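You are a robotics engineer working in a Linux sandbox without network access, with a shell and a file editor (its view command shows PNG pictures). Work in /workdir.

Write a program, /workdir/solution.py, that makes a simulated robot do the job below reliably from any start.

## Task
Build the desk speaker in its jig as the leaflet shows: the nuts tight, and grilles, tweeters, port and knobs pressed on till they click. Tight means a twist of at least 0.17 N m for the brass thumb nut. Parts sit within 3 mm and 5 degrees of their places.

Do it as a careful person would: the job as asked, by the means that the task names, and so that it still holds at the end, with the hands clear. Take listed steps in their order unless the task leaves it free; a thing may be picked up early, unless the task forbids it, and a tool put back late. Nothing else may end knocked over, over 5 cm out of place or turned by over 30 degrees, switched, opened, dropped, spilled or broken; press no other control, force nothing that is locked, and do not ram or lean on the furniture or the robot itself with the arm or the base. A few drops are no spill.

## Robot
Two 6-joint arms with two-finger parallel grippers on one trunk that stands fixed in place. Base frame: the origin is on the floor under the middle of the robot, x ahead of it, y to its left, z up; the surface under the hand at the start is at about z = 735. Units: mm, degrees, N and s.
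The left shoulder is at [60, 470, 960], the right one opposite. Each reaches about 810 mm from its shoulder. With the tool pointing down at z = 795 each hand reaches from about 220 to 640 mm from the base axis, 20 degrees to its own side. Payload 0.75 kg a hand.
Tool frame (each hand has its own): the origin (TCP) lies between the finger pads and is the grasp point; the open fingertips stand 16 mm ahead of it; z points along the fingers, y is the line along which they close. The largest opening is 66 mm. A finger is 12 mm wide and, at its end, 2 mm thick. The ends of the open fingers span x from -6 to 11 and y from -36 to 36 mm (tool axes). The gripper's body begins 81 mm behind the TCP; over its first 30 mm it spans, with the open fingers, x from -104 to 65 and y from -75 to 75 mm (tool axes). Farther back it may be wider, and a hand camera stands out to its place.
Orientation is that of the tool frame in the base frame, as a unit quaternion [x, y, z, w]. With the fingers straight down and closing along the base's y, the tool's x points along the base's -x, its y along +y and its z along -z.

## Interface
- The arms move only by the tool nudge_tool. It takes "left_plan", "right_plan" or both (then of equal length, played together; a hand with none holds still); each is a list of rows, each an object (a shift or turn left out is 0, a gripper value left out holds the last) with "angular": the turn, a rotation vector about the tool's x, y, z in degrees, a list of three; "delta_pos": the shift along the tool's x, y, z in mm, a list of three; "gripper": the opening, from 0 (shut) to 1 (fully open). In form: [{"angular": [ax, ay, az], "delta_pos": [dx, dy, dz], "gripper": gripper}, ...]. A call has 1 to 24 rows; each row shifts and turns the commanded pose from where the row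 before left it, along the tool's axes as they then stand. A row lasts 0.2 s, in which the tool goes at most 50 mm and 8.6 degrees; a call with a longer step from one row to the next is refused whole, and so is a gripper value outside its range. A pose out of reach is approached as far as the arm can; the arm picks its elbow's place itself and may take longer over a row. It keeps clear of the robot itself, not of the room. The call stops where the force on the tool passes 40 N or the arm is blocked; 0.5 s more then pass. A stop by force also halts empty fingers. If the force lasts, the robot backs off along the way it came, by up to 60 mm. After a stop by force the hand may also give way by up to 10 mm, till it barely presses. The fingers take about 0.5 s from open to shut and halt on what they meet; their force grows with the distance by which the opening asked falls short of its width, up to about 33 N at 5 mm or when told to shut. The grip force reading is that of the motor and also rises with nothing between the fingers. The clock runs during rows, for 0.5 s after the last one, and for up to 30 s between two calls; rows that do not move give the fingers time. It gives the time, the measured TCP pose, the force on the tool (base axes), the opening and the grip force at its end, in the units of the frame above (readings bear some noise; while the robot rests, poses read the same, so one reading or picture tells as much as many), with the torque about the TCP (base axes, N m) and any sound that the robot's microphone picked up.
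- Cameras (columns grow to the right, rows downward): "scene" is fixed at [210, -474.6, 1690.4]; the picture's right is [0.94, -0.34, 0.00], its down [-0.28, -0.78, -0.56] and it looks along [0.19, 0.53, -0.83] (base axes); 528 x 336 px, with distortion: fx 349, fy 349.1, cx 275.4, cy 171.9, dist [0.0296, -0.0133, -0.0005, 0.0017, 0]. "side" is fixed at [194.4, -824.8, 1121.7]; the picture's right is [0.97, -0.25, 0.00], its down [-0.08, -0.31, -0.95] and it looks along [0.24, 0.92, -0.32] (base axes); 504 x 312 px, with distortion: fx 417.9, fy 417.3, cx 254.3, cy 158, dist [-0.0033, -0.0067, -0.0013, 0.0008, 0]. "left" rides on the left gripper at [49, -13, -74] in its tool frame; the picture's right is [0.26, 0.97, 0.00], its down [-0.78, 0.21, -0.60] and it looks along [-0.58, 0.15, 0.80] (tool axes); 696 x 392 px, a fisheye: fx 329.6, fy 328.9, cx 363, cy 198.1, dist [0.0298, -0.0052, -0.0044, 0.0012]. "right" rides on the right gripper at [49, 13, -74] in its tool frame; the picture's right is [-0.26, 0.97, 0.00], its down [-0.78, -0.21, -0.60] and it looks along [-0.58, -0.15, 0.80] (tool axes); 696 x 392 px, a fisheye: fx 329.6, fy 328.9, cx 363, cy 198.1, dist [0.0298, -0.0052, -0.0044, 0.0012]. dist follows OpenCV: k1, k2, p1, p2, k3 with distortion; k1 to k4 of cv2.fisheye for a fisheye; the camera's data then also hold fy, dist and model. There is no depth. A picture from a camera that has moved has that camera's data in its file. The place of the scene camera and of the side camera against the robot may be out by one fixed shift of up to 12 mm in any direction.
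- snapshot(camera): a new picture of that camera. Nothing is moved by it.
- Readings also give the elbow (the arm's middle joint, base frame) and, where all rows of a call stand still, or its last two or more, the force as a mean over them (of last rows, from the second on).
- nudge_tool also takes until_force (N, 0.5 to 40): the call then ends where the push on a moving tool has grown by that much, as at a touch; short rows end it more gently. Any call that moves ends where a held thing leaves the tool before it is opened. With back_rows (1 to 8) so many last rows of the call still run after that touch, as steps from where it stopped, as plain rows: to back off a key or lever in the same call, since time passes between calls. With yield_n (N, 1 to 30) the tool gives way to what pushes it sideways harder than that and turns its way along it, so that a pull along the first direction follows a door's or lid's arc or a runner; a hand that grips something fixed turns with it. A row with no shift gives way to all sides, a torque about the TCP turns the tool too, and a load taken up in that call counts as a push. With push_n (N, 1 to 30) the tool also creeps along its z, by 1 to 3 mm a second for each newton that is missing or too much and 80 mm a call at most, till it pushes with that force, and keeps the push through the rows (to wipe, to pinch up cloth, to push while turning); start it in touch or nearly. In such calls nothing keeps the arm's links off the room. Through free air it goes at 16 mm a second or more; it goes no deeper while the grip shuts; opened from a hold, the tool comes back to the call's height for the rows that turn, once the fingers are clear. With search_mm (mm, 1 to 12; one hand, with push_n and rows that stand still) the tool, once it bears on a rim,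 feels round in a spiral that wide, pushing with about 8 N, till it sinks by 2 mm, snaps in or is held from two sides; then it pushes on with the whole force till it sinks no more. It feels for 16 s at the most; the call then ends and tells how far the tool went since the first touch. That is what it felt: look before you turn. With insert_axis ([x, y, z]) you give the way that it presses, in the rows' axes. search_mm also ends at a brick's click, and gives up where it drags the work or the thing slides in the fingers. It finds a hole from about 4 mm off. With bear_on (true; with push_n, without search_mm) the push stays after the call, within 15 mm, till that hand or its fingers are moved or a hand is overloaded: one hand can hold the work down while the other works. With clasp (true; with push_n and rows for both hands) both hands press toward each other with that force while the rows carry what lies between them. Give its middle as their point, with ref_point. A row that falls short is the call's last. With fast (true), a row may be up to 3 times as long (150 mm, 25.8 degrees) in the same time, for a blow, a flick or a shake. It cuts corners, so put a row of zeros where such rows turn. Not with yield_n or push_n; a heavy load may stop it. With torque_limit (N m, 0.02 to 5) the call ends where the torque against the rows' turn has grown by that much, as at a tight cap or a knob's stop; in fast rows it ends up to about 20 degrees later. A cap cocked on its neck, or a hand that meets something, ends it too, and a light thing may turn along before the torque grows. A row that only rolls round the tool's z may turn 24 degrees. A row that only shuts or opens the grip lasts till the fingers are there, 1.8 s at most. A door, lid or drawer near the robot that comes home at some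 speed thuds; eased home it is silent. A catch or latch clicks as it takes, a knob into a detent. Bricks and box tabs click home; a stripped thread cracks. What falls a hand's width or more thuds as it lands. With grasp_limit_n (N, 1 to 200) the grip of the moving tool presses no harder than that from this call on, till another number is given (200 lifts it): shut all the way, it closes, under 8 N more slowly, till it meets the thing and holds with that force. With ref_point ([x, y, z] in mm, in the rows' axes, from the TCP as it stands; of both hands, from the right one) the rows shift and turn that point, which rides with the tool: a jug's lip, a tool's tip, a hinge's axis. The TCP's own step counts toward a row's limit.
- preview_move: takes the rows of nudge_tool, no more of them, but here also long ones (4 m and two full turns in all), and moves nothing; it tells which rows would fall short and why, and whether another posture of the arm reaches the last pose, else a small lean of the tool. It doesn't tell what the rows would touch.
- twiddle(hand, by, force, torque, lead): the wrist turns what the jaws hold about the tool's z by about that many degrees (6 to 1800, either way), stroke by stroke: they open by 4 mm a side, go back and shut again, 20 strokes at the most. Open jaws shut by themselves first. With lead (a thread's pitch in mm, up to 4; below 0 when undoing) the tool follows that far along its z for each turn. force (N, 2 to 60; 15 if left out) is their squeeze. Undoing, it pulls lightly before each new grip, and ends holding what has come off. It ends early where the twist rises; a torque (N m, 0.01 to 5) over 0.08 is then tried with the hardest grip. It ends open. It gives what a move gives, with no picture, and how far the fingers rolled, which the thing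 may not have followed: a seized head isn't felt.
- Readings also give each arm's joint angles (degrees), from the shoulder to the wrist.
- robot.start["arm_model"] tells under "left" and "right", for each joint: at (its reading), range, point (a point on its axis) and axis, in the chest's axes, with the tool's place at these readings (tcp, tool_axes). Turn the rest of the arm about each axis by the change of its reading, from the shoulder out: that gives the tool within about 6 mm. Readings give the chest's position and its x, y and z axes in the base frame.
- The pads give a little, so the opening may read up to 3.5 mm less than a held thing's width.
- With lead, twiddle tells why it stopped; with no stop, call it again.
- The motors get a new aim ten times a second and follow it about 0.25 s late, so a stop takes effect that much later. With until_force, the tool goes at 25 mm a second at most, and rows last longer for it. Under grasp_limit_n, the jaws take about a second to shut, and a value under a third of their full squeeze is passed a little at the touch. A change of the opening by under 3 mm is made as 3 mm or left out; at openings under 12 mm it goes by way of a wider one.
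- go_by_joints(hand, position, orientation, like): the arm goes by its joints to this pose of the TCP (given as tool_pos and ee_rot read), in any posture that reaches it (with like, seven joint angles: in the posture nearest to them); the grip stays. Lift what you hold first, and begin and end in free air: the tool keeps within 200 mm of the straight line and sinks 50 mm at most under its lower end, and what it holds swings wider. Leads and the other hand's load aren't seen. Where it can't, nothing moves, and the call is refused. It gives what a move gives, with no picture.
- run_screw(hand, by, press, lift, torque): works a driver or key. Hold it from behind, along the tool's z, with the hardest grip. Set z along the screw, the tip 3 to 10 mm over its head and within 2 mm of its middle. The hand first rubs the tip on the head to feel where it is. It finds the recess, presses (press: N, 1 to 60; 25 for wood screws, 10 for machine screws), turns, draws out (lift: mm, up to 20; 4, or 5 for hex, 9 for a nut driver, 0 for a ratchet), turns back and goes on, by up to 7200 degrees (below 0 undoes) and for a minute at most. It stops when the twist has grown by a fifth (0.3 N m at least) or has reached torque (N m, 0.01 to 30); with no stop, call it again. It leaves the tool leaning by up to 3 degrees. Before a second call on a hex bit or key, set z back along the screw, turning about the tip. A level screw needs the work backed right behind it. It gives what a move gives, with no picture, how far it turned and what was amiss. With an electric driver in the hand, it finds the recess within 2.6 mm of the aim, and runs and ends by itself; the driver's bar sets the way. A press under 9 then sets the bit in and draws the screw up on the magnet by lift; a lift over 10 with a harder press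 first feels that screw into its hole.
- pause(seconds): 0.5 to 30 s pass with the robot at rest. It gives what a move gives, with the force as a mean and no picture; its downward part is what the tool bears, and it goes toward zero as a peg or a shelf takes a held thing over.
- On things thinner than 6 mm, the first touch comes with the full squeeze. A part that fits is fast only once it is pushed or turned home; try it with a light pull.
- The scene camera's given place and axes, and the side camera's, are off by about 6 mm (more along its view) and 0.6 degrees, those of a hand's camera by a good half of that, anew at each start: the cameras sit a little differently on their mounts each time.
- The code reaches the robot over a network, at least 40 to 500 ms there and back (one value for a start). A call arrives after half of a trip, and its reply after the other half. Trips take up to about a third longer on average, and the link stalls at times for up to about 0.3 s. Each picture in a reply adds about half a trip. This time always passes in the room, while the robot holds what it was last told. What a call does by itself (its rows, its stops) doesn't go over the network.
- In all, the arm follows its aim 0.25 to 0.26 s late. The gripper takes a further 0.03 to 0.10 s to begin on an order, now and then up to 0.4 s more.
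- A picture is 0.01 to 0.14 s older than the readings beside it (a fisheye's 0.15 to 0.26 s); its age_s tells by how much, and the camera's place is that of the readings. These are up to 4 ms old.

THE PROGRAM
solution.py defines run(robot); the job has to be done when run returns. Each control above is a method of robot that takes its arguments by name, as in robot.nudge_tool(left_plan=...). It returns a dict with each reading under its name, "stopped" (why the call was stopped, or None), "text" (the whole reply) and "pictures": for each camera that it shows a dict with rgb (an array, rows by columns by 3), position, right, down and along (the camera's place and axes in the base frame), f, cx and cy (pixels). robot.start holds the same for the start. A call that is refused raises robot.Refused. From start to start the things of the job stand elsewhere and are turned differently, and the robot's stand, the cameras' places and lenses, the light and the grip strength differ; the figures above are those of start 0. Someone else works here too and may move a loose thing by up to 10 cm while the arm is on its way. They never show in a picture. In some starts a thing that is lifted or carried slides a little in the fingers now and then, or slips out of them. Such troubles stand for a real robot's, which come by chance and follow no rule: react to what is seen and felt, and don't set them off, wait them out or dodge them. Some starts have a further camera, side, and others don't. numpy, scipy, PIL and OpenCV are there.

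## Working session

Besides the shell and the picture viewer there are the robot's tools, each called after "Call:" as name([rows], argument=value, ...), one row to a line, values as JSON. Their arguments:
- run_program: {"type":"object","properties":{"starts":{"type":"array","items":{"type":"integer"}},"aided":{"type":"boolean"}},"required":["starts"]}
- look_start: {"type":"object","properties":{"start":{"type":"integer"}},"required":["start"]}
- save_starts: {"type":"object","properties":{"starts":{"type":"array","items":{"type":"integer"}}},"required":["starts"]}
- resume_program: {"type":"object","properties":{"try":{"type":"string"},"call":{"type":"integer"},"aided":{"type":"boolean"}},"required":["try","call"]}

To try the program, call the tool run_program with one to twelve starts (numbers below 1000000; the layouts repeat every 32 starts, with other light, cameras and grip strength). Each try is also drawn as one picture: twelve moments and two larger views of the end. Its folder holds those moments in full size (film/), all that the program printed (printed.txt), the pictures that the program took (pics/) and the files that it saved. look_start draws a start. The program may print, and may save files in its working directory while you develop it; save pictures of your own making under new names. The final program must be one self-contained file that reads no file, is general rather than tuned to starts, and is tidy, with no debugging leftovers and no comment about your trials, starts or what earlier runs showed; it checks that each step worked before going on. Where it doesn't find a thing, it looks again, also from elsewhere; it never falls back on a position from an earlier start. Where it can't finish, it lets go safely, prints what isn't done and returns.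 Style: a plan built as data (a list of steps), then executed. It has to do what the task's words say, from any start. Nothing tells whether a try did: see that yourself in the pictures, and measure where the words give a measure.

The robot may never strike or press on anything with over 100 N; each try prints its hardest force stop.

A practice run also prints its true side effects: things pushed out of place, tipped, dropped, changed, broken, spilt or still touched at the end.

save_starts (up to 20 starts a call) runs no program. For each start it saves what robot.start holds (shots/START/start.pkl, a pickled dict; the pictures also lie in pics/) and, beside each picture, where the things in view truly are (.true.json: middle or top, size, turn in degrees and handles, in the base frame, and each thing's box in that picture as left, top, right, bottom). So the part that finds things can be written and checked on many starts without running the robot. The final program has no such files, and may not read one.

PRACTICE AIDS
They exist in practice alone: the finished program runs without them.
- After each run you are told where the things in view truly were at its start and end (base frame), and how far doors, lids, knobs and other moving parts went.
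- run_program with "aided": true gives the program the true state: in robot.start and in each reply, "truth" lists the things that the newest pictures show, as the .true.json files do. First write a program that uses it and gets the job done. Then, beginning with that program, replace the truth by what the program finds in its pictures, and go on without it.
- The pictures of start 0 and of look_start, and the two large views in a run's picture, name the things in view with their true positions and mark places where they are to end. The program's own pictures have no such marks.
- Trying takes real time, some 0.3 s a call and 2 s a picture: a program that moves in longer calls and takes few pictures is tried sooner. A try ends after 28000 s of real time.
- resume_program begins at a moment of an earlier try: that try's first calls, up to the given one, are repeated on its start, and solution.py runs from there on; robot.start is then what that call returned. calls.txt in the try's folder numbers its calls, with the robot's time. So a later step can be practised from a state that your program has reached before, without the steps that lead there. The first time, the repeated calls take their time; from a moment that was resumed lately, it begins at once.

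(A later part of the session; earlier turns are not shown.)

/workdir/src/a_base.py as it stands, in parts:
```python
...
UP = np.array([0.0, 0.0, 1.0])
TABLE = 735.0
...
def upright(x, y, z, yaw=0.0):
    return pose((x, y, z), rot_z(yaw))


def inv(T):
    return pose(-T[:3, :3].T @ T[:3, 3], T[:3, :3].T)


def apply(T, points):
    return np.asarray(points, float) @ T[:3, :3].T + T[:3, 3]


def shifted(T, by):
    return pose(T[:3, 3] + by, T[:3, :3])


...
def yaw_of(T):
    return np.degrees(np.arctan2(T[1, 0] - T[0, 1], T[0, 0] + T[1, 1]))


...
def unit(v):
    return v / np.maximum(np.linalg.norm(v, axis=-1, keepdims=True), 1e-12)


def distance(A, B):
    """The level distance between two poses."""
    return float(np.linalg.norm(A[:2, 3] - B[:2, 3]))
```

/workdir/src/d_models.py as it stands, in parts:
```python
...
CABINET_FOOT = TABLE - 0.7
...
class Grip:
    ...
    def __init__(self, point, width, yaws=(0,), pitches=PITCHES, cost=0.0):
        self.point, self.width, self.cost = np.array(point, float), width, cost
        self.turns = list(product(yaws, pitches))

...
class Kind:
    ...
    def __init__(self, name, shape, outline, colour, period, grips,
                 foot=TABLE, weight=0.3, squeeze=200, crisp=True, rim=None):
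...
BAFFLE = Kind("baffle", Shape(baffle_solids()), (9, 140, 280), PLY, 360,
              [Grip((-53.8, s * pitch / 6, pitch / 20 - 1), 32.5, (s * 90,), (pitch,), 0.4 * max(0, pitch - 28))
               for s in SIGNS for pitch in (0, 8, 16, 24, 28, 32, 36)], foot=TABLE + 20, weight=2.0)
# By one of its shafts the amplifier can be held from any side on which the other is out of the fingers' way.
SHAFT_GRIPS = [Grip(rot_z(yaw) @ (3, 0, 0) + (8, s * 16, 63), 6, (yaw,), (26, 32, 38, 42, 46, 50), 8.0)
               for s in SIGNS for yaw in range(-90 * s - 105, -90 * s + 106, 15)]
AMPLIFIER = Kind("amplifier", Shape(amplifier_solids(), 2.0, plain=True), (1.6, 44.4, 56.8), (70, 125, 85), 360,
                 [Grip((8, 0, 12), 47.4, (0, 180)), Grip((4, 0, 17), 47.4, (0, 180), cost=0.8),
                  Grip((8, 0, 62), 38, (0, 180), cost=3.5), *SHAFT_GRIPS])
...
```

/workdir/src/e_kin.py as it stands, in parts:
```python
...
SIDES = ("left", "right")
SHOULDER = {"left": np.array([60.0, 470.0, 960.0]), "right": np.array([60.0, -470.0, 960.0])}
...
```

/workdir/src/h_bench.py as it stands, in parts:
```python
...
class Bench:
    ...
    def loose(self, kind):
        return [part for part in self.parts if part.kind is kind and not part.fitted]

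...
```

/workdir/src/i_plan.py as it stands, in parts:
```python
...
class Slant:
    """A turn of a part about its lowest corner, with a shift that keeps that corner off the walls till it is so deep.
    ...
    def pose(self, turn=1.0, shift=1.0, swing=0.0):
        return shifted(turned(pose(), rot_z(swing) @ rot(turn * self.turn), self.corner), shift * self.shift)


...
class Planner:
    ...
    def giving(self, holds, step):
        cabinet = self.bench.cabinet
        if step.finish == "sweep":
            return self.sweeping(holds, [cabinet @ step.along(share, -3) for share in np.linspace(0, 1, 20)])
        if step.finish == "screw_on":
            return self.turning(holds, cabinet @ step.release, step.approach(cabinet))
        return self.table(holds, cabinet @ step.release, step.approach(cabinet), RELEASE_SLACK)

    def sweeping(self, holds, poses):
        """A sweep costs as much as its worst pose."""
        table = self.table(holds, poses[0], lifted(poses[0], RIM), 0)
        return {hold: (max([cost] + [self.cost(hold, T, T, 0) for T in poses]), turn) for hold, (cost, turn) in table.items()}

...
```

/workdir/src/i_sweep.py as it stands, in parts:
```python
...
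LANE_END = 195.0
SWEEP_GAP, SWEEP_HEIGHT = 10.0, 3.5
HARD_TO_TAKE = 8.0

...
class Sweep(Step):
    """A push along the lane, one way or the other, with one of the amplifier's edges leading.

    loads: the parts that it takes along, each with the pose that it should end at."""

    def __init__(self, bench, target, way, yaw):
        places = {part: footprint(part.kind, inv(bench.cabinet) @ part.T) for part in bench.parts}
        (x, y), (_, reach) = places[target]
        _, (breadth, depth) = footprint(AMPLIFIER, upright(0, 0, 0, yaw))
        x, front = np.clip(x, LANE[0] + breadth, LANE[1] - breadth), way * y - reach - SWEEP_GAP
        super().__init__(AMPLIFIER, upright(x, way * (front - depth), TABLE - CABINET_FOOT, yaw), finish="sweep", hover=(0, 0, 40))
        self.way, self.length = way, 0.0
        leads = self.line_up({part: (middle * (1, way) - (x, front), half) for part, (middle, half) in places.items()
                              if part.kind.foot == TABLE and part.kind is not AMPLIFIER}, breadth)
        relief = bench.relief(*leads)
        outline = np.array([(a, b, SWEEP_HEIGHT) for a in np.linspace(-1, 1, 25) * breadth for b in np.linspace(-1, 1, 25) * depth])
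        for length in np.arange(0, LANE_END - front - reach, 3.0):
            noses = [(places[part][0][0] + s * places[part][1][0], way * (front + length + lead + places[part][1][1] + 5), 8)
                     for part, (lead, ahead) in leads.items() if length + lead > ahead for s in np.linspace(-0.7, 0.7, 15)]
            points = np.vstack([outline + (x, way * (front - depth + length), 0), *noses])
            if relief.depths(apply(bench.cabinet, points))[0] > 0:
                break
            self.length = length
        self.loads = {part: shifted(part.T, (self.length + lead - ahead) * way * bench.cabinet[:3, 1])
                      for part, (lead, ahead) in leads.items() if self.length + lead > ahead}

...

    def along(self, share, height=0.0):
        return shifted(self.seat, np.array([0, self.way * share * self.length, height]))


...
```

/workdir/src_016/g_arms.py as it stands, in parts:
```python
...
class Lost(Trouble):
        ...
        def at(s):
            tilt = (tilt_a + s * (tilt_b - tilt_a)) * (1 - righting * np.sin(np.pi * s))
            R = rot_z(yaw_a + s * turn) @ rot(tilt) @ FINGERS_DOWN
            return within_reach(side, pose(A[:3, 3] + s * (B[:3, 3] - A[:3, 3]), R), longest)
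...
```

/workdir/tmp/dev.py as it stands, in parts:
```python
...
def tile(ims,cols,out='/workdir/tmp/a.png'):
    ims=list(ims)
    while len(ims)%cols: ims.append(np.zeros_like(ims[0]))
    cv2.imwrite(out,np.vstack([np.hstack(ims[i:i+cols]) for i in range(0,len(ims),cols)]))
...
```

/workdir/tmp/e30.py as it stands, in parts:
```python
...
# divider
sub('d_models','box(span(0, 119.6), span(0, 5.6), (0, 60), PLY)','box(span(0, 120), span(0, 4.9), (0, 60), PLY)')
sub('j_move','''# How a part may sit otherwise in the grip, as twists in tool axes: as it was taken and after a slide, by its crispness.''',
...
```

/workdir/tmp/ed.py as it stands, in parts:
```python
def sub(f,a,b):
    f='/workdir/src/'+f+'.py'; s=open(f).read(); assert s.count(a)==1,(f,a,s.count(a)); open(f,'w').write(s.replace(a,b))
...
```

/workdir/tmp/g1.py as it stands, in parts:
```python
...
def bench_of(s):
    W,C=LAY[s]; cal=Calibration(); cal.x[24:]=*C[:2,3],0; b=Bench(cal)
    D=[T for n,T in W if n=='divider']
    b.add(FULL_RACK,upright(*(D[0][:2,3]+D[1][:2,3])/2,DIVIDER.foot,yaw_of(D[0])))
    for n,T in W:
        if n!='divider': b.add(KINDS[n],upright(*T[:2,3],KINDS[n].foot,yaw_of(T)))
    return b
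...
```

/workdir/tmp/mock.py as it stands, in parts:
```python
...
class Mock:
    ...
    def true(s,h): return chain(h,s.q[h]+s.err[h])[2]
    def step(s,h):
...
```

```bash
cd /workdir/src; cat l_work.py; cat ../tmp/g1.py ../tmp/g2.py ../tmp/ed.py
```

```text
# ---------------------------------------------------------------------------------------------
# Fixing the parts
# ---------------------------------------------------------------------------------------------

GRIP_PRESSES, TIP_PRESSES = (11, 17), (14, 22, 28, 33)
RUNNING_PINCH = 2.2  # by this much the opening falls short of a nut while it runs freely
THREAD_LEAD = 0.85
BEARING_TWIST, LEAST_TWIST, TIGHT_TWIST = 0.1, 0.23, 0.31
SLOT_AIMS = (0, 2, -2, 4, -4)
FAR_END_LOW = pose(R=rot_y(1))  # pushed near its other end, a divider can't jam that way round
PAD_TOP, PAD_SLACKS = 23.5, (1.6, 1.7, 1.9, 2.2, 2.5, 2.8, 3.1)
MOST_TRIES = 9


def sits(kind, seat, T, slack, most_turn=5.0):
    """Whether a part at T counts as in its seat, as far as one picture can tell."""
    twist = twist_between(seat, T, apply(seat, kind.middle))
    aside, turn, tilt = (np.linalg.norm(twist[axes]) for axes in ([0, 1], [3, 4, 5], [3, 4]))
    return aside < slack and abs(twist[2]) < 3.7 and turn < most_turn and np.radians(tilt) * kind.radius < 5


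class Builder(Handler):
    def set_down(self, part, step):
        self.see_held(self.arms.look(self.hold.side), part)
        target = self.bench.cabinet @ step.seat
        self.feed(target, -3.5, (4, 40))
        self.let_go(part)
        part.T = upright(*part.T[:2, 3], target[2, 3], yaw_of(part.T))

    def find_seated(self, part, step, hold):
        """Looks at a part that has been let go. Gives its seat's pose and its own as they show."""
        part.T, hold.G = self.bench.cabinet @ step.seat, hold.planned
        seen = self.see_seated(self.look_over(part, hold), part, step.seat)
        if seen is None:
            raise Lost("it is not in its seat")
        return seen

    def check(self, part, step, hold):
        if not sits(part.kind, *self.find_seated(part, step, hold), step.slack):
            raise Trouble("it sits askew")

    def leave(self, part, step):
        """Lets the part go, and makes sure that it sits in its seat."""
        hold = self.hold
        self.let_go(part)
        self.check(part, step, hold)

    def lay_in(self, part, step):
        self.insert(part, step)
        self.leave(part, step)

    def bed_down(self, part, step):
        """Lays a pad in. Nothing guides it, so it is shifted by its top till it lies true."""
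        hold, lean, allowance = self.hold, step.release[:3, :3], np.zeros(3)
        self.settle(self.insert(part, step))
        self.let_go(part)
        for count, slack in enumerate(PAD_SLACKS):
            seat, T = self.find_seated(part, step, hold)
            if sits(PAD, seat, T, slack, 3.5):
                return
            allowance -= (count > 0) * np.clip((T - seat)[:3, 3], -3, 3) * (0.5, 0.5, 0)
            hold.G = lifted(hold.planned, PAD_TOP - hold.grip.point[2])
            goal = turned(T @ hold.G, lean, apply(T @ hold.G, TIP))
            self.close_in(hold.side, lifted(goal, 14), hold.grip.width + RELEASE_SLACK - 0.5)
            if self.grasp(part, hold, goal):
                self.arms.rise(hold.side, 4.5, CREEP)
                self.settle(shifted(seat, allowance) @ pose((0, 0, 4.5), lean))
                self.let_go(part)
        self.check(part, step, hold)

    def enter_slots(self, part, step, aimed):
        """Gets a divider's ends into their slots, the near one first. Gives how many are in, and the seat's pose."""
        target = self.dip(part, step, aimed)
        if target is None:
            return 0, aimed
        if not self.feed(target, step.entry - 17):
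            return 1, target
        self.see_swing(self.arms.look(self.hold.side), part, target @ inv(step.seat))
        far_end = apply(inv(target) @ self.held, -step.slant.corner)
        trace("far end", far_end)
        return 1 + (far_end[2] < step.entry - 9), target

    def slide_in(self, part, step):
        """Slides a divider down its slots. After a catch it is levelled anew, and aimed otherwise."""
        hold, catches = self.hold, [0, 0]
        for _ in range(MOST_TRIES):
            aimed = self.line_up(part, step)
            near, far = (SLOT_AIMS[count % len(SLOT_AIMS)] for count in catches)
            aim = turned(pose((0, near, 0)), rot_z(np.degrees(far / part.kind.size[0])), step.slant.corner)
            ends, target = self.enter_slots(part, step, aimed @ aim)
            if ends == 2:
                self.work_down(part.kind, target @ FAR_END_LOW, -2.0, 8, (8, step.entry - 22))
                trace("slide from", self.height_over(target))
                return self.leave(part, step)
            catches[ends] += 1
            trace("catches", catches)
            self.back_out(aimed, step)
            self.square(part)
            self.travel(hold.side, step.approach(self.bench.cabinet) @ hold.G, part)
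        raise Trouble("it does not go in")

    def click_in(self, part, step):
        """Pushes the part home in the grip, or else with the fingertips on its rim."""
        arms, side = self.arms, self.hold.side
        snaps = arms.snaps
        self.insert(part, step)
        R = arms.tool(side)[:3, :3]
        corner = TIP + np.array([TIP_HALF_WIDTH * np.clip(-R[2, 0] / 0.1, -1, 1), 0, 0])
        top = pose(apply(self.held, part.kind.level * UP) - R @ corner, R)
        snapped = arms.snaps > snaps or arms.press(side, GRIP_PRESSES, self.foot)
        self.let_go(part)
        if snapped:
            return
        trace("unsnapped", arms.play(Motion(arms, side).rest(2)), self.see_seated(arms.look(side), part, step.seat))
        for _ in range(2):
            arms.go(side, lifted(top, 5), GENTLE, opening=part.kind.rim, rest=1)
            arms.go(side, lifted(top, -2.5), CREEP, rest=1)
            trace("on top", twist_between(top, arms.tool(side), apply(top, corner)), arms.width(side))
            snapped = arms.press(side, TIP_PRESSES, corner)
            arms.rise(side, 15)
            arms.anchor(side)
            if snapped:
                return
        raise Trouble("it does not click")

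    def swing(self, motion, T, start, end, force=NO_FORCE):
        """Adds the rows that turn the hand clockwise about a nut at T, from one angle to another."""
        def path(s):
            return T @ upright(0, 0, 0, -start - s * (end - start)) @ self.hold.G
        speed = 22 - 0.2 * abs(self.hold.pitch)
        return motion.through(sum(paced(path, TRAVEL, speed), []), force, self.foot)

    def start_thread(self, part, step):
        """Turns the nut on its stud till it stands a light pull. Gives its seat's pose."""
        arms, side, stroke = self.arms, self.hold.side, self.hold.stroke
        for _ in range(3):
            target = self.line_up(part, step)
            self.feed(target, 0)
            self.scrub(target, 0, LANES[:1])
            height = self.height_over(target)
            arms.play(self.swing(Motion(arms, side, True), lifted(target, height), 0, stroke, -SCRUB_FORCE * UP).rest(2))
            trace("first stroke", stroke, twist_between(target, self.held, target[:3, 3]), arms.twist(side))
            before = self.held
            self.carry(lifted(before, 7), CREEP)
            trace("pulled", self.height_over(before))
            if self.height_over(before) < 3.5:
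                self.carry(before, CREEP)
                return self.felt(target)
            self.back_out(target, step)
            arms.play(self.swing(Motion(arms, side, True), lifted(target, step.entry + 14), stroke, 0).rest(3))
        raise Trouble("its thread does not catch")

    def regrip(self, T, angle):
        """Opens the fingers and turns them back round the nut, by way of the free air after a stop."""
        arms, side, opening = self.arms, self.hold.side, self.hold.grip.width + PICK_SLACK
        if not arms.anchored[side]:
            arms.play(Motion(arms, side).grip(opening))
            arms.rise(side, 20)
            arms.anchor(side)
            self.carry(lifted(T, 20), TRAVEL)
            self.carry(T, 2 * CREEP, rest=3)
        else:
            arms.play(self.swing(Motion(arms, side, True).grip(opening), T, angle, 0).rest(2))

    def tighten(self, T, idle):
        """Turns the nut on by small steps in the hardest grip, as long as it may be bearing.

        idle: the twist that the wrist reads on a free nut. Gives the angle, and the most twist beyond that."""
        arms, side, stroke = self.arms, self.hold.side, self.hold.stroke
        arms.play(Motion(arms, side).grip(0))
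        angle, twist, most = 0.0, 0.0, 0.0
        while arms.anchored[side] and most < TIGHT_TWIST and angle < (stroke if most > BEARING_TWIST else min(50, stroke)):
            angle += 4 if twist > BEARING_TWIST else 10
            if arms.play(Motion(arms, side).to(T @ upright(0, 0, 0, -angle) @ self.hold.G).rest(1)):
                twist = arms.twist(side) - idle
            most = max(most, twist)
            trace("tighten", angle, arms.twist(side) - idle, twist_between(T, self.held, T[:3, 3]), arms.width(side))
        return angle, most

    def screw_on(self, part, step):
        """Runs the nut down stroke by stroke in a light grip. Near the end each stroke begins by tightening.

        Where the fingers slip before the full twist, the least one will do once three strokes have reached it."""
        arms, hold, side, stroke = self.arms, self.hold, self.hold.side, self.hold.stroke
        seat, angle, idle, twists = self.start_thread(part, step), stroke, [], []
        height, hold.G = self.height_over(seat), hold.planned
        arms.unload(side)
        for count in range(5000 // stroke):
            self.regrip(lifted(seat, height), angle)
            if count % (450 // stroke) == 0:
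                seen = self.see_seated(arms.look(side), part, lifted(step.seat, height))
                height = np.clip(height + (0.7 * (seen[1] - seen[0])[2, 3] if seen else 0), 0, step.entry)
            T, angle, twist = lifted(seat, height), 0, 0
            if len(idle) > 2 and (height < 2 or count * stroke > 2600):
                angle, twist = self.tighten(T, np.median(idle))
            twists.append(twist)
            if twist >= TIGHT_TWIST or np.sum(np.array(twists) >= LEAST_TWIST) >= 3:
                return self.let_go(part)
            if angle < stroke and arms.anchored[side]:
                motion = Motion(arms, side, True).grip(hold.grip.width - RUNNING_PINCH)
                if arms.play(self.swing(motion, T, angle, stroke).rest(2)):
                    idle.append(arms.twist(side))
                angle = stroke
                trace("stroke", height, arms.twist(side), twist_between(seat, self.held, seat[:3, 3]), arms.width(side))
            height = max(0, height - THREAD_LEAD * stroke / 360)
        self.let_go(part)
        raise Trouble("it does not get tight")

    def choose(self, step, parts):
        """The part that suits a step best, and its first carry."""
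        seat = self.bench.cabinet @ step.seat
        part, leg = min(((part, Planner(self.bench, part).first_leg(step)) for part in parts),
                        key=lambda pair: pair[1].cost + distance(pair[0].T, seat) / 300)
        if leg.hold is None:
            raise Trouble(f"the {step.kind.name} is out of reach")
        trace("LEG", step.kind.name, leg.cost, leg.step.finish, leg.hold.side, leg.hold.pitch, leg.hold.stroke, part.T[:3, 3],
              yaw_and_tilt(part.T @ leg.first_turn @ leg.hold.G)[0], (self.bench.cabinet @ leg.step.seat)[:3, 3],
              yaw_and_tilt(self.bench.cabinet @ leg.step.release @ leg.last_turn @ leg.hold.G)[0])
        return part, leg

    def put_back(self, part, T):
        """Takes the held part back to where it was picked up."""
        self.travel(self.hold.side, lifted(T, 25) @ self.hold.G, part)
        self.see_held(self.arms.look(self.hold.side), part)
        self.work_down(part.kind, T, -3.5, 6)
        self.let_go(part)
        part.T = T

    def put_down(self):
        """Lowers what a hand may still hold till it rests, and lets it go there."""
        if self.hold:
            self.feed(shifted(self.held, -self.height_over(upright(0, 0, TABLE)) * UP), -3.5)
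            hold, self.hold = self.hold, None
            self.open_and_rise(hold.side, hold.grip.width + RELEASE_SLACK, 40)

    def attempt(self, part, leg):
        """One carry. A part that doesn't go in is put back."""
        self.pick(part, leg)
        source = part.T @ inv(leg.last_turn)
        try:
            self.travel(leg.hold.side, leg.step.approach(self.bench.cabinet) @ leg.hold.G, part)
            getattr(self, leg.step.finish)(part, leg.step)
        except Lost:
            raise
        except Trouble:
            if self.hold:
                self.bench.awkward.append(self.bench.cabinet @ leg.step.release @ leg.hold.planned)
                self.put_back(part, source)
            raise

    def recover(self, part):
        """Finds a part again that is no longer where it was thought to be."""
        near = (self.held if self.hold else part.T)[:3, 3]
        if self.hold and self.arms.gripped[self.hold.side]:
            with suppress(Lost):
                self.put_down()
        self.hold = None
        self.bench.parts.remove(part)
        return self.look_for(part.kind, near)

    def fit(self, step):
        """Does one step of the plan, trying again with the same part where something goes wrong."""
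        parts, self.bench.awkward = self.bench.loose(step.kind) or [self.look_for(step.kind)], []
        for _ in range(MOST_TRIES):
            part, leg = self.choose(step, parts)
            parts = [part]
            try:
                self.attempt(part, leg)
                if leg.step is step:
                    return self.bench.mark_fitted(part, step.seat)
            except Trouble as trouble:
                trace("LOST" if isinstance(trouble, Lost) else "TROUBLE", step.kind.name, trouble)
                if isinstance(trouble, Lost) or self.hold:
                    parts = [self.recover(part)]
        raise Trouble(f"the {step.kind.name} could not be fitted")

    def withdraw(self):
        """Takes both hands clear."""
        with suppress(Trouble):
            self.put_down()
        for side in SIDES:
            with suppress(Trouble):
                self.travel(side, parking(side), rest=0)
from hdb import *
LAY=pickle.load(open('lay.pkl','rb'))
def bench_of(s):
    W,C=LAY[s]; cal=Calibration(); cal.x[24:]=*C[:2,3],0; b=Bench(cal)
    D=[T for n,T in W if n=='divider']
    b.add(FULL_RACK,upright(*(D[0][:2,3]+D[1][:2,3])/2,DIVIDER.foot,yaw_of(D[0])))
    for n,T in W:
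        if n!='divider': b.add(KINDS[n],upright(*T[:2,3],KINDS[n].foot,yaw_of(T)))
    return b
def advance(b,part):
    """the bench when the part is needed, as the last of its kind"""
    import copy
    c=Bench(b.calibration); c.fixtures=b.fixtures; c.parts=[p if p is part else Part(p.kind,p.T) for p in b.parts]
    last=max(i for i,st in enumerate(PLAN) if st.kind is part.kind)
    for st in PLAN[:last]:
        o=[p for p in c.loose(st.kind) if p is not part]
        if o: c.mark_fitted(o[0],st.seat)
    return c
def ease(P,T):
    holds=[Hold(s,g,t) for s in SIDES for g in P.kind.grips for t in g.turns]; tb=P.taking(holds,T)
    if not tb: return np.inf,None
    h=min(tb,key=lambda h:tb[h][0]); U=T@tb[h][1]@h.G
    return tb[h][0],(h.side[0],h.pitch,int(yaw_and_tilt(U)[0]),np.round(P.relief.depths(apply(U,P.points[h.side,PICK_SLACK]))).astype(int).tolist())
if __name__=='__main__':
  for s in map(int,sys.argv[1:]):
    b=bench_of(s); C=b.cabinet
    for p in b.parts:
        d=(p.T-C)[:2,3]
        if p.kind in(DIVIDER,PAD,BAFFLE): continue
        P=Planner(advance(b,p),p); c,h=ease(P,p.T)
        if c>4.5:
            print(s,C[:2,3].astype(int),p.kind.name,d.astype(int),'cost %.1f'%c,h)
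            if d[0]>70:
                print('      ',' '.join('%d:%.0f'%(y,min(99,ease(P,shifted(p.T,np.array([max(0,94+min(p.kind.size)/2-d[0]),y-d[1],0])))[0])) for y in (-220,-200,-180,-160,-140,-120,80,100,120,140,160,180)))
from g1 import *
import dev
dev.trace=lambda *a:None
for s in map(int,sys.argv[1:]):
    b=bench_of(s); C=b.cabinet; t=time.time()
    for k in range(4):
        sw=best_sweep(b,PLAN)
        if not sw: break
        amp=b.loose(AMPLIFIER)[0]; P=Planner(b,amp); leg=P.first_leg(sw); relay=''
        if leg.step is not sw:
            amp.T=C@leg.step.seat; relay='relay'; P=Planner(b,amp); leg=P.first_leg(sw)
        h=leg.hold; U=[C@sw.along(x)@h.G for x in np.linspace(0,1,12)]
        print(s,C[:2,3].astype(int),'way',sw.way,'yaw %.0f'%yaw_of(sw.seat),sw.seat[:2,3].round(),'len',sw.length,[(p.kind.name,(T-C)[:2,3].round().tolist()) for p,T in sw.loads.items()],relay,'cost %.1f'%leg.cost,h.side,h.grip.width,'p',h.pitch,'hyaw %.0f'%yaw_and_tilt(U[0])[0],'str %.0f'%max(stretch(h.side,u) for u in U),np.max([P.relief.depths(apply(u,hand_points(h.side,h.grip.width))) for u in U],0).round(),'pickyaw %.0f'%yaw_and_tilt(amp.T@h.G)[0],amp.T[:2,3].round())
        for p,T in sw.loads.items(): p.T=T
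    hard=[(p.kind.name,(p.T-C)[:2,3].round().tolist(),round(c,1)) for p in b.parts if p.kind not in(DIVIDER,PAD,BAFFLE) and (p.T-C)[0,3]>60 for c in [Planner(b.foreseen(p,PLAN),p).hardship(p.T)] if c>4]
    print(s,'   %.0fs'%(time.time()-t),'left hard',hard)
def sub(f,a,b):
    f='/workdir/src/'+f+'.py'; s=open(f).read(); assert s.count(a)==1,(f,a,s.count(a)); open(f,'w').write(s.replace(a,b))
def block(f,a,b,new):
    f='/workdir/src/'+f+'.py'; s=open(f).read(); assert s.count(a)==1,(f,a,s.count(a)); i=s.index(a); j=s.index(b,i+1) if b else len(s); open(f,'w').write(s[:i]+new+s[j:])
```

```bash
cd /workdir/tmp; cat g3.py g4.py hdb.py dev.py; sed -n 1,200p ../src/b_shape.py
```

```text
from g1 import *
for s in map(int,sys.argv[1:]):
    b=bench_of(s); C=b.cabinet; print('==',s,C[:2,3],[(p.kind.name,(p.T-C)[:2,3].round().tolist()) for p in b.parts if (p.T-C)[0,3]>60 and abs((p.T-C)[1,3])<300],b.loose(AMPLIFIER)[0].T[:2,3])
    best_sweep(b,PLAN)
from g1 import *
s=int(sys.argv[1]); b=bench_of(s); C=b.cabinet
part=[p for p in b.parts if (p.T-C)[0,3]>92 and abs((p.T-C)[1,3])<100][0]
P=Planner(b,b.loose(AMPLIFIER)[0]); print(P.limits)
for yaw in (0,90,180,270):
    sw=Sweep(b,part,1,yaw); poses=[C@sw.along(x,-3) for x in np.linspace(0,1,20)]
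    for h in P.holds:
        if h.side!='left' or h.grip.width>6 or h.pitch<38: continue
        U=[T@h.G for T in poses]; hy=yaw_and_tilt(U[0])[0]
        st=max(stretch('left',U[0]),stretch('left',lifted(U[0],RIM)))
        if -80<hy<10 and st<603:
            q=np.array([joints_of('left',u) for u in U+[lifted(U[0],RIM),U[0]@BACKED_OFF]])
            d=np.max([P.relief.depths(apply(u,hand_points('left',6))) for u in U],0).round()
            if q[:,1].max()<71 and d[0]<4: print(yaw,h.grip.point[1].round(),'hy %.0f p %d str %.0f lift %.1f bend %.0f roll %.0f'%(hy,h.pitch,st,q[:,1].max(),q[:,4].min(),np.abs(q[:,3]).max()),d)
"""database of fits with prior and truth"""
from dev import *
import os,re
KINDS={k.name:k for k in (BATTERY,AMPLIFIER,DIVIDER,PAD,BAFFLE,NUT,DRIVER,GRILLE,TWEETER,PORT,KNOB)}
NAMES.update(port='port',knob='knob')
def nums(s): return np.array([float(x) for x in re.findall(r'-?\d+\.?\d*',s)])
def db(run):
    L=pickle.load(open(f'/workdir/runs/{run}/log.pkl','rb'))
    files=sorted((f for f in glob.glob(f'/workdir/runs/{run}/pics/*.png') if not os.path.basename(f).startswith('000')),key=lambda f:int(os.path.basename(f).split('_')[0]))
    tr={}; legs=[]
    for l in open(f'/workdir/runs/{run}/trace.txt'):
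        w=l.split()
        if len(w)<3 or not w[0].isdigit(): continue
        if w[2] in('sight','held','seated'): tr[(int(w[0]),w[2])]=(w[3],nums(' '.join(w[4:])))
        if w[2]=='LEG': legs.append((int(w[0]),w[3],w[5],w[6],int(w[7])))
    k=-1; out=[]; width={}; truth=[]; lastleg=None
    for l in L:
        if l.get('name')=='snapshot' and 'reply' in l: k+=1
        if 'reply' in l:
            width.update({h:l['reply'][h+'_width'] for h in SIDES if h+'_width' in l['reply']}); truth=l['reply'].get('truth',truth)
        if 'fit' in l:
            f=dict(l,run=run,file=files[k],width=width[l['side']],truth=truth)
            if (l['call'],l['fit']) in tr:
                f['name'],n=tr[(l['call'],l['fit'])]; f['n']=n; kind=KINDS[f['name']]; T=l['poses'][0]
                f['leg']=[g for g in legs if g[0]<l['call']][-1]
                c=apply(T,kind.middle); cands=[t for t in truth if NAMES[kind.name] in t['name'] and np.linalg.norm(np.array(t['centre'])-c)<40]
                f['true']=min(cands,key=lambda t:np.linalg.norm(np.array(t['centre'])-c)) if cands else None
                if l['fit']=='held':
                    f['slid']=n[8]>n[0]+.12; tw=np.kron(np.eye(2),l['tool'][:3,:3])@(n[9:15] if f['slid'] else n[2:8]); pads=apply(l['tool'],PINCH)
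                    f['prior']=turned(shifted(T,-tw[:3]),rot(tw[3:]).T,pads); f['first']=f['leg']!=lastleg; lastleg=f['leg']
            out.append(f)
    return out
def view_of(f):
    v=View(loadpic(f['file']),f['cam']); v.tool=f['tool']; v.side=f['side']; v.q=f['q']
    for c in finger_pieces(f['width']): v.hide(apply(f['tool'],c))
    v.gains=white_balance(v); return v
def crop(f,T,z,half,size=330,things=None,label=''):
    v=view_of(f); c=v.project(apply(T,(0,0,z))); r=max(12,half*329/np.linalg.norm(apply(T,(0,0,z))-v.eye)); s=size/2/r
    if things: im=overlay(v,things,s,(c[0]-r,c[1]-r,c[0]+r+1,c[1]+r+1))[:size,:size]
    else:
        im=(255*(loadpic(f['file'])['rgb']/255.)**.75).astype(np.uint8)[...,::-1]
        im=cv2.warpAffine(im,np.array([[s,0,-(c[0]-r)*s],[0,s,-(c[1]-r)*s]]),(size,size),flags=cv2.INTER_CUBIC)
    im=np.ascontiguousarray(im); cv2.putText(im,'%s %d %s %s'%(f['run'][4:].replace('start',''),f['call'],f['fit'],label),(3,12),0,.42,(0,255,255),1); return im
def runs(n): return sorted((os.path.basename(d) for d in glob.glob(f'/workdir/runs/{n}_start*') if os.path.isdir(d)),key=lambda r:int(r.split('start')[1]))
def alldb(n):
    p=f'/workdir/tmp/db{n}.pkl'
    if not os.path.exists(p): pickle.dump([f for r in runs(n) for f in db(r)],open(p,'wb'))
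    return pickle.load(open(p,'rb'))
import sys,glob,pickle,json,time
for f in sorted(glob.glob('/workdir/src/[a-z]_*.py')): exec(compile(open(f).read(),f,'exec'))
np.set_printoptions(suppress=True,precision=2,linewidth=200)
def loadpic(f):
    p=json.load(open(f.replace('.png','.json')))
    p={k:(np.array(v) if isinstance(v,list) else v) for k,v in p.items()}
    p['rgb']=cv2.imread(f)[...,::-1].copy(); return p
def campose(p): return pose(p['position'],Rotation.from_matrix(np.array([p['right'],p['down'],p['along']]).T).as_matrix())
def overlay(view,things,s=2,box=None,others=(),gamma=.8,rgb=None):
    im=view.image if rgb is None else rgb
    im=(255*(np.clip(im,0,255)/255.)**gamma*np.where(view.free,1,.8)[...,None]).astype(np.uint8)[...,::-1]
    x0,y0,x1,y1=box or (0,0,*view.size)
    z=cv2.warpAffine(im,np.array([[s,0,-x0*s],[0,s,-y0*s]],float),(int((x1-x0)*s),int((y1-y0)*s)),flags=cv2.INTER_CUBIC)
    for i,(sh,T) in enumerate(things):
        rows,st=sh.seen(view,T,[t for j,t in enumerate(things) if j!=i]+list(others),most=5000)
        if not len(rows): continue
        px,n=view.normals(apply(T,rows[:,:3]),rows[:,3:6]@T[:3,:3].T); off,m=view.edge_offsets(px,n,st,2)
        for p,o,k in zip(px,off,m): cv2.circle(z,tuple(np.rint((p-[x0,y0])*s*16).astype(int)),14,(0,255,0) if abs(o)<1 and k>.02 else (255,0,255),-1,cv2.LINE_AA,4)
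    return z
def tile(ims,cols,out='/workdir/tmp/a.png'):
    ims=list(ims)
    while len(ims)%cols: ims.append(np.zeros_like(ims[0]))
    cv2.imwrite(out,np.vstack([np.hstack(ims[i:i+cols]) for i in range(0,len(ims),cols)]))
def trace(*a): print(*[np.round(x,2) if isinstance(x,(float,np.ndarray)) else x for x in a])
NAMES={'amplifier':'control amplifier','battery':'battery pack','divider':'ply divider','pad':'damping pad','baffle':'front baffle','nut':'brass thumb nut','driver':'full range driver','grille':'driver grille','tweeter':'small tweeter'}
def trace_fit(*a): pass

# ---------------------------------------------------------------------------------------------
# Shapes: coloured boxes and upright cylinders
# ---------------------------------------------------------------------------------------------

SIDE_SHADE = 0.55


def box(x, y, z, colour, edges=True):
    return "box", np.array([sorted(x), sorted(y), sorted(z)], float).T.ravel(), colour, edges


def cylinder(x, y, z, diameter, colour, edges=True):
    return "cylinder", np.array([x, y, z[0], diameter / 2, 0, z[1]], float), colour, edges


def spot(x, y, z, diameter, colour):
    """A hole or a round patch in a top face."""
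    return cylinder(x, y, (z, z + 0.02), diameter, colour)


def span(middle, size):
    return middle - size / 2, middle + size / 2


class Shape:
    """A rigid thing made of solids, with points spread along its edges.

    plain: it looks so like its surroundings that the light decides which side of an edge is the brighter."""

    ROUNDING = 0.0

    def __init__(self, solids, spacing=3.0, plain=False):
        solids = sorted(solids, key=lambda solid: solid[0])
        self.solids = solids
        self.boxes = np.array([s[1] for s in solids if s[0] == "box"]).reshape(-1, 6)
        self.cylinders = np.array([s[1] for s in solids if s[0] == "cylinder"]).reshape(-1, 6)
        self.colours = np.array([s[2] for s in solids], float)
        self.spacing, self.plain = spacing, plain
        rows = [np.c_[points, tangents, np.full(len(points), i)]
                for i, (kind, size, _, edges) in enumerate(solids) if edges
                for points, tangents in (self._box_edges if kind == "box" else self._rims)(size)]
        self.rigid_edges = np.vstack(rows + [np.zeros((0, 7))])
        ends = np.vstack([self.boxes[:, :3], self.boxes[:, 3:]] + [
            [[x - r, y - r, z0], [x + r, y + r, z1]] for x, y, z0, r, _, z1 in self.cylinders])
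        self.low, self.high = ends.min(0), ends.max(0)

    def _spread(self, start, end):
        count = max(1, int(np.linalg.norm(end - start) / self.spacing))
        along = (np.arange(count) + 0.5)[:, None] / count
        return start + along * (end - start), np.tile(unit(end - start), (count, 1))

    def _box_edges(self, size):
        for axis in range(3):
            for a in (0, 3):
                for b in (0, 3):
                    i, j = (axis + 1) % 3, (axis + 2) % 3
                    start = size[:3].copy()
                    start[i], start[j] = size[i + a], size[j + b]
                    end = start.copy()
                    end[axis] = size[axis + 3]
                    if end[axis] - start[axis] > 1.0:
                        yield self._spread(start, end)

    def _rims(self, size):
        x, y, z0, radius, _, z1 = size
        angle = np.linspace(0, 2 * np.pi, max(10, int(2 * np.pi * radius / self.spacing)), False)
        c, s = np.cos(angle), np.sin(angle)
        for z in (z1, z0) if z1 - z0 > 0.5 else (z1,):
            yield np.c_[x + radius * c, y + radius * s, z + 0 * c], np.c_[-s, c, 0 * c]

    def edges(self, eye):
        """Rows of point, tangent and solid, with the cylinders' outlines as seen from the eye."""
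        rows = [self.rigid_edges]
        for i, (x, y, z0, radius, _, z1) in enumerate(self.cylinders, len(self.boxes)):
            away = np.hypot(eye[0] - x, eye[1] - y)
            if self.solids[i][3] and z1 - z0 > 2 and away > radius * 1.2:
                for side in (-1, 1):
                    a = np.arctan2(eye[1] - y, eye[0] - x) + side * np.arccos(radius / away)
                    foot = np.array([x + radius * np.cos(a), y + radius * np.sin(a), z0])
                    points, tangents = self._spread(foot, foot + (z1 - z0) * UP)
                    rows.append(np.c_[points, tangents, np.full(len(points), i)])
        return np.vstack(rows)

    def cast(self, eye, rays):
        """How far each ray goes till it meets the shape, and the colour there."""
        reach = np.full(len(rays), np.inf)
        colour = np.zeros((len(rays), 3))
        inverse = 1 / np.where(np.abs(rays) < 1e-9, 1e-9, rays)
        a, b = (self.low - eye) * inverse, (self.high - eye) * inverse
        near = np.flatnonzero(np.minimum(a, b).max(1) <= np.maximum(a, b).min(1))
        if not len(near):
            return reach, colour
        rays, inverse = rays[near], inverse[near]

        def slab(table, axis):
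            a = np.outer(inverse[:, axis], table[:, axis] - eye[axis])
            b = np.outer(inverse[:, axis], table[:, axis + 3] - eye[axis])
            return np.minimum(a, b), np.maximum(a, b)

        (x0, x1), (y0, y1) = slab(self.boxes, 0), slab(self.boxes, 1)
        offset = self.cylinders[:, :2] - eye[:2]
        flat = np.maximum((rays[:, :2] ** 2).sum(1), 1e-12)[:, None]
        middle = rays[:, :2] @ offset.T / flat
        half = middle ** 2 - ((offset ** 2).sum(1) - self.cylinders[:, 3] ** 2) / flat
        half = np.where(half > 0, np.sqrt(np.abs(half)), -1.0)
        side_in = np.hstack([np.maximum(x0, y0), middle - half])
        side_out = np.hstack([np.minimum(x1, y1), middle + half])
        top_in, top_out = slab(np.vstack([self.boxes, self.cylinders]), 2)
        enter = np.maximum(side_in, top_in)
        enter[(enter > np.minimum(side_out, top_out)) | (enter < 0)] = np.inf
        first = np.arange(len(rays)), enter.argmin(1)
        reach[near] = enter[first]
        shade = np.where(top_in[first] > side_in[first], 1.0, SIDE_SHADE)
        colour[near] = self.colours[first[1]] * shade[:, None]
        return reach, colour

    def seen(self, view, T, others=(), most=500):
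        """The edge points in sight, with the colour step that is expected across each: zero for any."""
        rows = self.edges(apply(inv(T), view.eye))
        rows = rows[view.shows(view.project(apply(T, rows[:, :3])))]
        if len(rows) > 4 * most:
            rows = rows[np.linspace(0, len(rows) - 1, 4 * most).astype(int)]
        points = apply(T, rows[:, :3])
        pixels, normals = view.normals(points, rows[:, 3:6] @ T[:3, :3].T)
        probes = (1.3 + 1.6 * self.ROUNDING) * normals
        rays = view.rays(np.vstack([pixels, pixels - probes, pixels + probes]))
        reach, colour, _ = cast_scene([(self, T), *others], view.eye, rays)
        reach, colour = reach.reshape(3, -1), colour.reshape(3, -1, 3)
        step = colour[2] - colour[1]
        contrast = np.linalg.norm(step, axis=1) / (np.linalg.norm(colour[1] + colour[2], axis=1) + 1)
        in_front = reach[0] > np.linalg.norm(points - view.eye, axis=1) - 0.3 - self.ROUNDING
        seen = in_front & (self.plain | (contrast > 0.06))
        step[self.plain & (contrast < 0.36)] = 0
        return rows[seen], unit(step[seen])


class Cushion(Shape):
    """A box with rounded edges."""

    ROUNDING = 2.5

    def __init__(self, length, width, height, colour):
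        super().__init__([box(span(0, length), span(0, width), (0, height), colour)])
        inner = np.array([self.low + self.ROUNDING, self.high - self.ROUNDING])
        self.core = Shape([box(*inner.T, colour)], 2.0).rigid_edges

    def edges(self, eye):
        """The outline lies where the sight grazes the rounding, a crease half way round it."""
        points, tangents = self.core[:, :3], self.core[:, 3:6]
        corner = np.sign(points - (self.low + self.high) / 2) * (1 - np.abs(tangents))
        faces_in_sight = ((eye - points) * corner > self.ROUNDING).sum(1)
        outward = unit(np.cross(eye - points, tangents))
        outward *= np.sign((outward * corner).sum(1))[:, None]
        outward[faces_in_sight == 2] = unit(corner[faces_in_sight == 2])
        return np.c_[points + self.ROUNDING * outward, self.core[:, 3:]][faces_in_sight > 0]


def cast_scene(things, eye, rays):
    """Casts rays against (shape, pose) pairs and the table: their reach, colour and thing."""
    reach = np.where(rays[:, 2] < 0, (TABLE - 0.5 - eye[2]) / np.minimum(rays[:, 2], -1e-9), 1e5)
    colour = np.tile(np.array(GREY, float), (len(rays), 1))
    which = np.full(len(rays), -1)
    for i, (shape, T) in enumerate(things):
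        far, seen = shape.cast(apply(inv(T), eye), rays @ T[:3, :3])
        nearer = far < reach + (30 if i == 0 else 0) * (which < 0)
        reach[nearer], colour[nearer], which[nearer] = far[nearer], seen[nearer], i
    return reach, colour, which
```

```bash
cd /workdir/tmp; cat > e.py <<'EOF'
exec(open('ed.py').read())
sub('i_sweep','SWEEP_GAP, SWEEP_HEIGHT = 10.0, 3.5\n','SWEEP_GAP, SWEEP_HEIGHT = 10.0, 4.5\nSWEEP_LEAN, LEAN_RUN = 8.0, 80.0\n')
sub('i_sweep','''    loads: the parts that it takes along, each with the pose that it should end at."""
''','''    It begins leaning toward the shoulder at the lane's end, which lends that arm some reach.
    loads: the parts that it takes along, each with the pose that it should end at."""
''')
sub('i_sweep','''        super().__init__(AMPLIFIER, upright(x, way * (front - depth), TABLE - CABINET_FOOT, yaw), finish="sweep", hover=(0, 0, 40))
        self.way, self.length = way, 0.0
''','''        seat = upright(x, way * (front - depth), TABLE - CABINET_FOOT, yaw)
        out = unit(apply(inv(bench.cabinet @ seat), SHOULDER[SIDES[way < 0]]) * (-1, -1, 0))
        self.lean = Slant(-np.sign(out) * AMPLIFIER.shape.high, SWEEP_LEAN * np.cross(out, UP), (0, 0, 0))
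        super().__init__(AMPLIFIER, seat, finish="sweep", release=self.lean, hover=(0, 0, 40))
        self.way, self.length = way, 0.0
''')
sub('i_sweep','''    def along(self, share, height=0.0):
        return shifted(self.seat, np.array([0, self.way * share * self.length, height]))
''','''    def along(self, run, height):
        return shifted(self.seat @ self.lean.pose(max(0, 1 - run / LEAN_RUN)), np.array([0, self.way * run, height]))
''')
sub('i_plan','''            return self.sweeping(holds, [cabinet @ step.along(share, -3) for share in np.linspace(0, 1, 20)])''',
'''            return self.sweeping(holds, [cabinet @ step.along(run, 0) for run in np.linspace(0, step.length, 20)])''')
sub('d_models','''(26, 32, 38, 42, 46, 50), 8.0)''','''(26, 30, 34, 38, 42, 46), 8.0)''')
EOF
python3 e.py; sed -i 's/U=\[C@sw.along(x)@h.G for x in np.linspace(0,1,12)\]/U=[C@sw.along(x,SWEEP_HEIGHT)@h.G for x in np.linspace(0,sw.length,30)]; Q=np.array([joints_of(h.side,u) for u in U])/; s/,.pickyaw %.0f./,"bend %.0f lift %.0f"%(Q[:,4].min(),Q[:,1].max()),"pickyaw %.0f"/' g2.py; (python3 g2.py 0 2 6 7 8 10 11 12 13 14 > o1.txt 2>&1 &  python3 g2.py 15 17 19 20 21 22 24 26 28 9 > o2.txt 2>&1; wait); cat o1.txt o2.txt
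```

```text
0 [480 130] way 1 yaw 180 [ 116. -126.] len 267.0 [('knob', [116.0, 179.0])]  cost 14.1 left 38 p 32 hyaw 2 str 593 [-22. -19. -17. -12.] bend 27 lift 65 pickyaw -170 [321.  65.]
0    18s left hard []
2 [530  80] way 1 yaw 180 [116. -52.] len 186.0 [('nut', [116.0, 175.0])]  cost 15.5 left 38 p 40 hyaw 2 str 595 [-15. -13. -13.  -9.] bend 29 lift 68 pickyaw -107 [370.  28.]
2    8s left hard []
6 [530  30] way -1 yaw 180 [114. -40.] len 108.0 [('tweeter', [113.0, -193.0])]  cost 21.2 right 6 p 34 hyaw 45 str 582 [-18. -18. -15. -10.] bend 33 lift 62 pickyaw 98 [394.  58.]
6    7s left hard []
7 [480  80] way -1 yaw 180 [114. -78.] len 75.0 [('nut', [100.0, -194.0])] relay cost 12.8 right 38 p 40 hyaw -2 str 582 [-11.  -9.  -6.  -0.] bend 44 lift 63 pickyaw 120 [290.  40.]
7    8s left hard []
8 [480  30] way -1 yaw 0 [122. -58.] len 93.0 [('nut', [122.0, -192.0])]  cost 12.7 right 38 p 32 hyaw -1 str 590 [-37. -35. -29. -20.] bend 48 lift 64 pickyaw 10 [299.  56.]
8    11s left hard []
10 [480  80] way 1 yaw 180 [132. -54.] len 210.0 [('knob', [134.0, 194.0])]  cost 13.1 left 38 p 32 hyaw 1 str 588 [-33. -32. -29. -20.] bend 32 lift 63 pickyaw -154 [363.  77.]
10    12s left hard []
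11 [480  80] way 1 yaw 0 [ 115. -112.] len 240.0 [('tweeter', [115.0, 173.0])]  cost 22.2 left 6 p 34 hyaw -61 str 589 [-25. -24. -24. -24.] bend 39 lift 64 pickyaw -145 [289.  13.]
11    7s left hard []
12 [480  30] way 1 yaw 180 [114. -25.] len 135.0 [('nut', [110.0, 151.0]), ('nut', [103.0, 174.0])]  cost 15.9 left 38 p 40 hyaw 2 str 576 [-16. -13. -11.  -7.] bend 35 lift 61 pickyaw -5 [299. 304.]
12    8s left hard []
13 [530 130] way 1 yaw 180 [ 114. -128.] len 282.0 [('knob', [102.0, 193.0])]  cost 22.0 left 6 p 34 hyaw -45 str 586 [-18. -18. -15. -10.] bend 34 lift 63 pickyaw -113 [388. 198.]
13    5s left hard []
14 [480  80] way -1 yaw 90 [120. -67.] len 87.0 [('tweeter', [110.0, -192.0])]  cost 20.1 right 6 p 30 hyaw 45 str 584 [-21. -21. -18. -13.] bend 38 lift 61 pickyaw 75 [360. 140.]
14    7s left hard []
15 [480  80] way 1 yaw 180 [114. -10.] len 102.0 [('battery', [111.0, 155.0])]  cost 9.9 left 38 p 20 hyaw 1 str 572 [-30. -27. -24. -18.] bend 53 lift 56 pickyaw -113 [359. 175.]
15    5s left hard []
17 [530  30] way -1 yaw -90 [126. -65.] len 90.0 [('tweeter', [128.0, -193.0])]  cost 20.7 right 6 p 34 hyaw 14 str 583 [-21. -20. -19. -16.] bend 38 lift 62 pickyaw 86 [410. 107.]
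17    6s left hard []
19 [530  80] way 1 yaw 180 [114. -86.] len 222.0 [('nut', [104.0, 177.0])]  cost 23.6 left 6 p 42 hyaw -61 str 581 [-11. -11. -11.  -8.] bend 31 lift 63 pickyaw 73 [390. 156.]
19    5s left hard []
20 [480  80] way -1 yaw -90 [120. -34.] len 126.0 [('nut', [111.0, -194.0])]  cost 21.8 right 6 p 34 hyaw 29 str 588 [-19. -16. -16. -11.] bend 31 lift 64 pickyaw 48 [334. 128.]
20    12s left hard []
21 [480 -70] way -1 yaw 0 [119.  65.] len 216.0 [('nut', [119.0, -192.0]), ('nut', [121.0, -216.0])]  cost 14.1 right 38 p 40 hyaw -2 str 590 [-28. -27. -25. -21.] bend 26 lift 66 pickyaw -11 [357.  29.]
21    11s left hard []
22 [480  80] way 1 yaw 180 [ 114. -126.] len 261.0 [('nut', [111.0, 176.0])]  cost 21.6 left 6 p 34 hyaw -61 str 585 [-20. -20. -17. -13.] bend 37 lift 63 pickyaw 4 [343.  59.]
22    15s left hard []
24 [530 130] way 1 yaw 180 [ 116. -107.] len 243.0 [('nut', [116.0, 177.0])]  cost 21.2 left 6 p 30 hyaw -45 str 587 [-22. -22. -19. -14.] bend 39 lift 63 pickyaw 18 [401. 128.]
24    8s left hard []
26 [530  30] way -1 yaw -90 [120. -62.] len 93.0 [('tweeter', [120.0, -193.0])]  cost 20.6 right 6 p 30 hyaw 45 str 584 [-19. -17. -17. -11.] bend 39 lift 62 pickyaw 106 [375. -12.]
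26 [530  30] way 1 yaw 90 [120.  -4.] len 117.0 [('driver', [119.0, 161.0])]  cost 21.4 left 6 p 34 hyaw -14 str 584 [-19. -18. -16. -11.] bend 36 lift 63 pickyaw -134 [375. -12.]
26    26s left hard []
28 [530  30] way -1 yaw 180 [126. -99.] len 54.0 [('nut', [126.0, -194.0])] relay cost 12.4 right 38 p 32 hyaw -1 str 590 [-30. -28. -25. -18.] bend 48 lift 64 pickyaw 90 [390.  60.]
28    8s left hard []
9    0s left hard [('amplifier', [113.0, -7.0], np.float64(5.2))]
```

```bash
cd /workdir/tmp; python3 - <<'EOF'
from g1 import *
for s in (14,19):
    b=bench_of(s); C=b.cabinet; B=b.loose(BAFFLE)[0].T
    print(s,C[:2,3],B[:2,3],yaw_of(B),[(p.kind.name,(p.T-B)[:2,3].round().tolist(),round(yaw_of(p.T))) for p in b.parts if distance(p.T,B)<260])
    for f in glob.glob(f'/workdir/shots/{s}/pics/*scene*.true.json'):
        print([(t['name'],t.get('centre') or t.get('middle') or t.get('top')) for t in json.load(open(f)) ] if isinstance(json.load(open(f)),list) else json.load(open(f)).keys())
print([round(yaw_of(bench_of(s).loose(BAFFLE)[0].T)) for s in range(32)])
ims=[cv2.resize(cv2.imread(glob.glob(f'/workdir/shots/{s}/pics/*scene.png')[0])[60:300,60:468],None,fx=2,fy=2,interpolation=cv2.INTER_CUBIC) for s in (14,19)]
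tile(ims,2)
EOF
```

```text
14 [480.  80.] [410. 408.] 0.0 [('divider', [182.0, -73.0], -90), ('divider', [138.0, -73.0], -90), ('battery', [-6.0, -115.0], -99), ('pad', [163.0, 153.0], -161), ('pad', [137.0, 66.0], 1), ('baffle', [0.0, 0.0], 0)]
dict_keys(['time_s', 'things'])
19 [530.  80.] [460. 408.] 0.0 [('divider', [182.0, -73.0], -90), ('divider', [138.0, -73.0], -90), ('battery', [-92.0, -87.0], 166), ('pad', [150.0, 121.0], 26), ('pad', [150.0, 40.0], 4), ('baffle', [0.0, 0.0], 0)]
dict_keys(['time_s', 'things'])
[0, 0, 0, 0, 0, 0, 0, 0, 0, 0, 0, 0, 0, 0, 0, 0, 0, 0, 0, 0, 0, 0, 0, 0, 0, 0, 0, 0, 0, 0, 0, 0]
```

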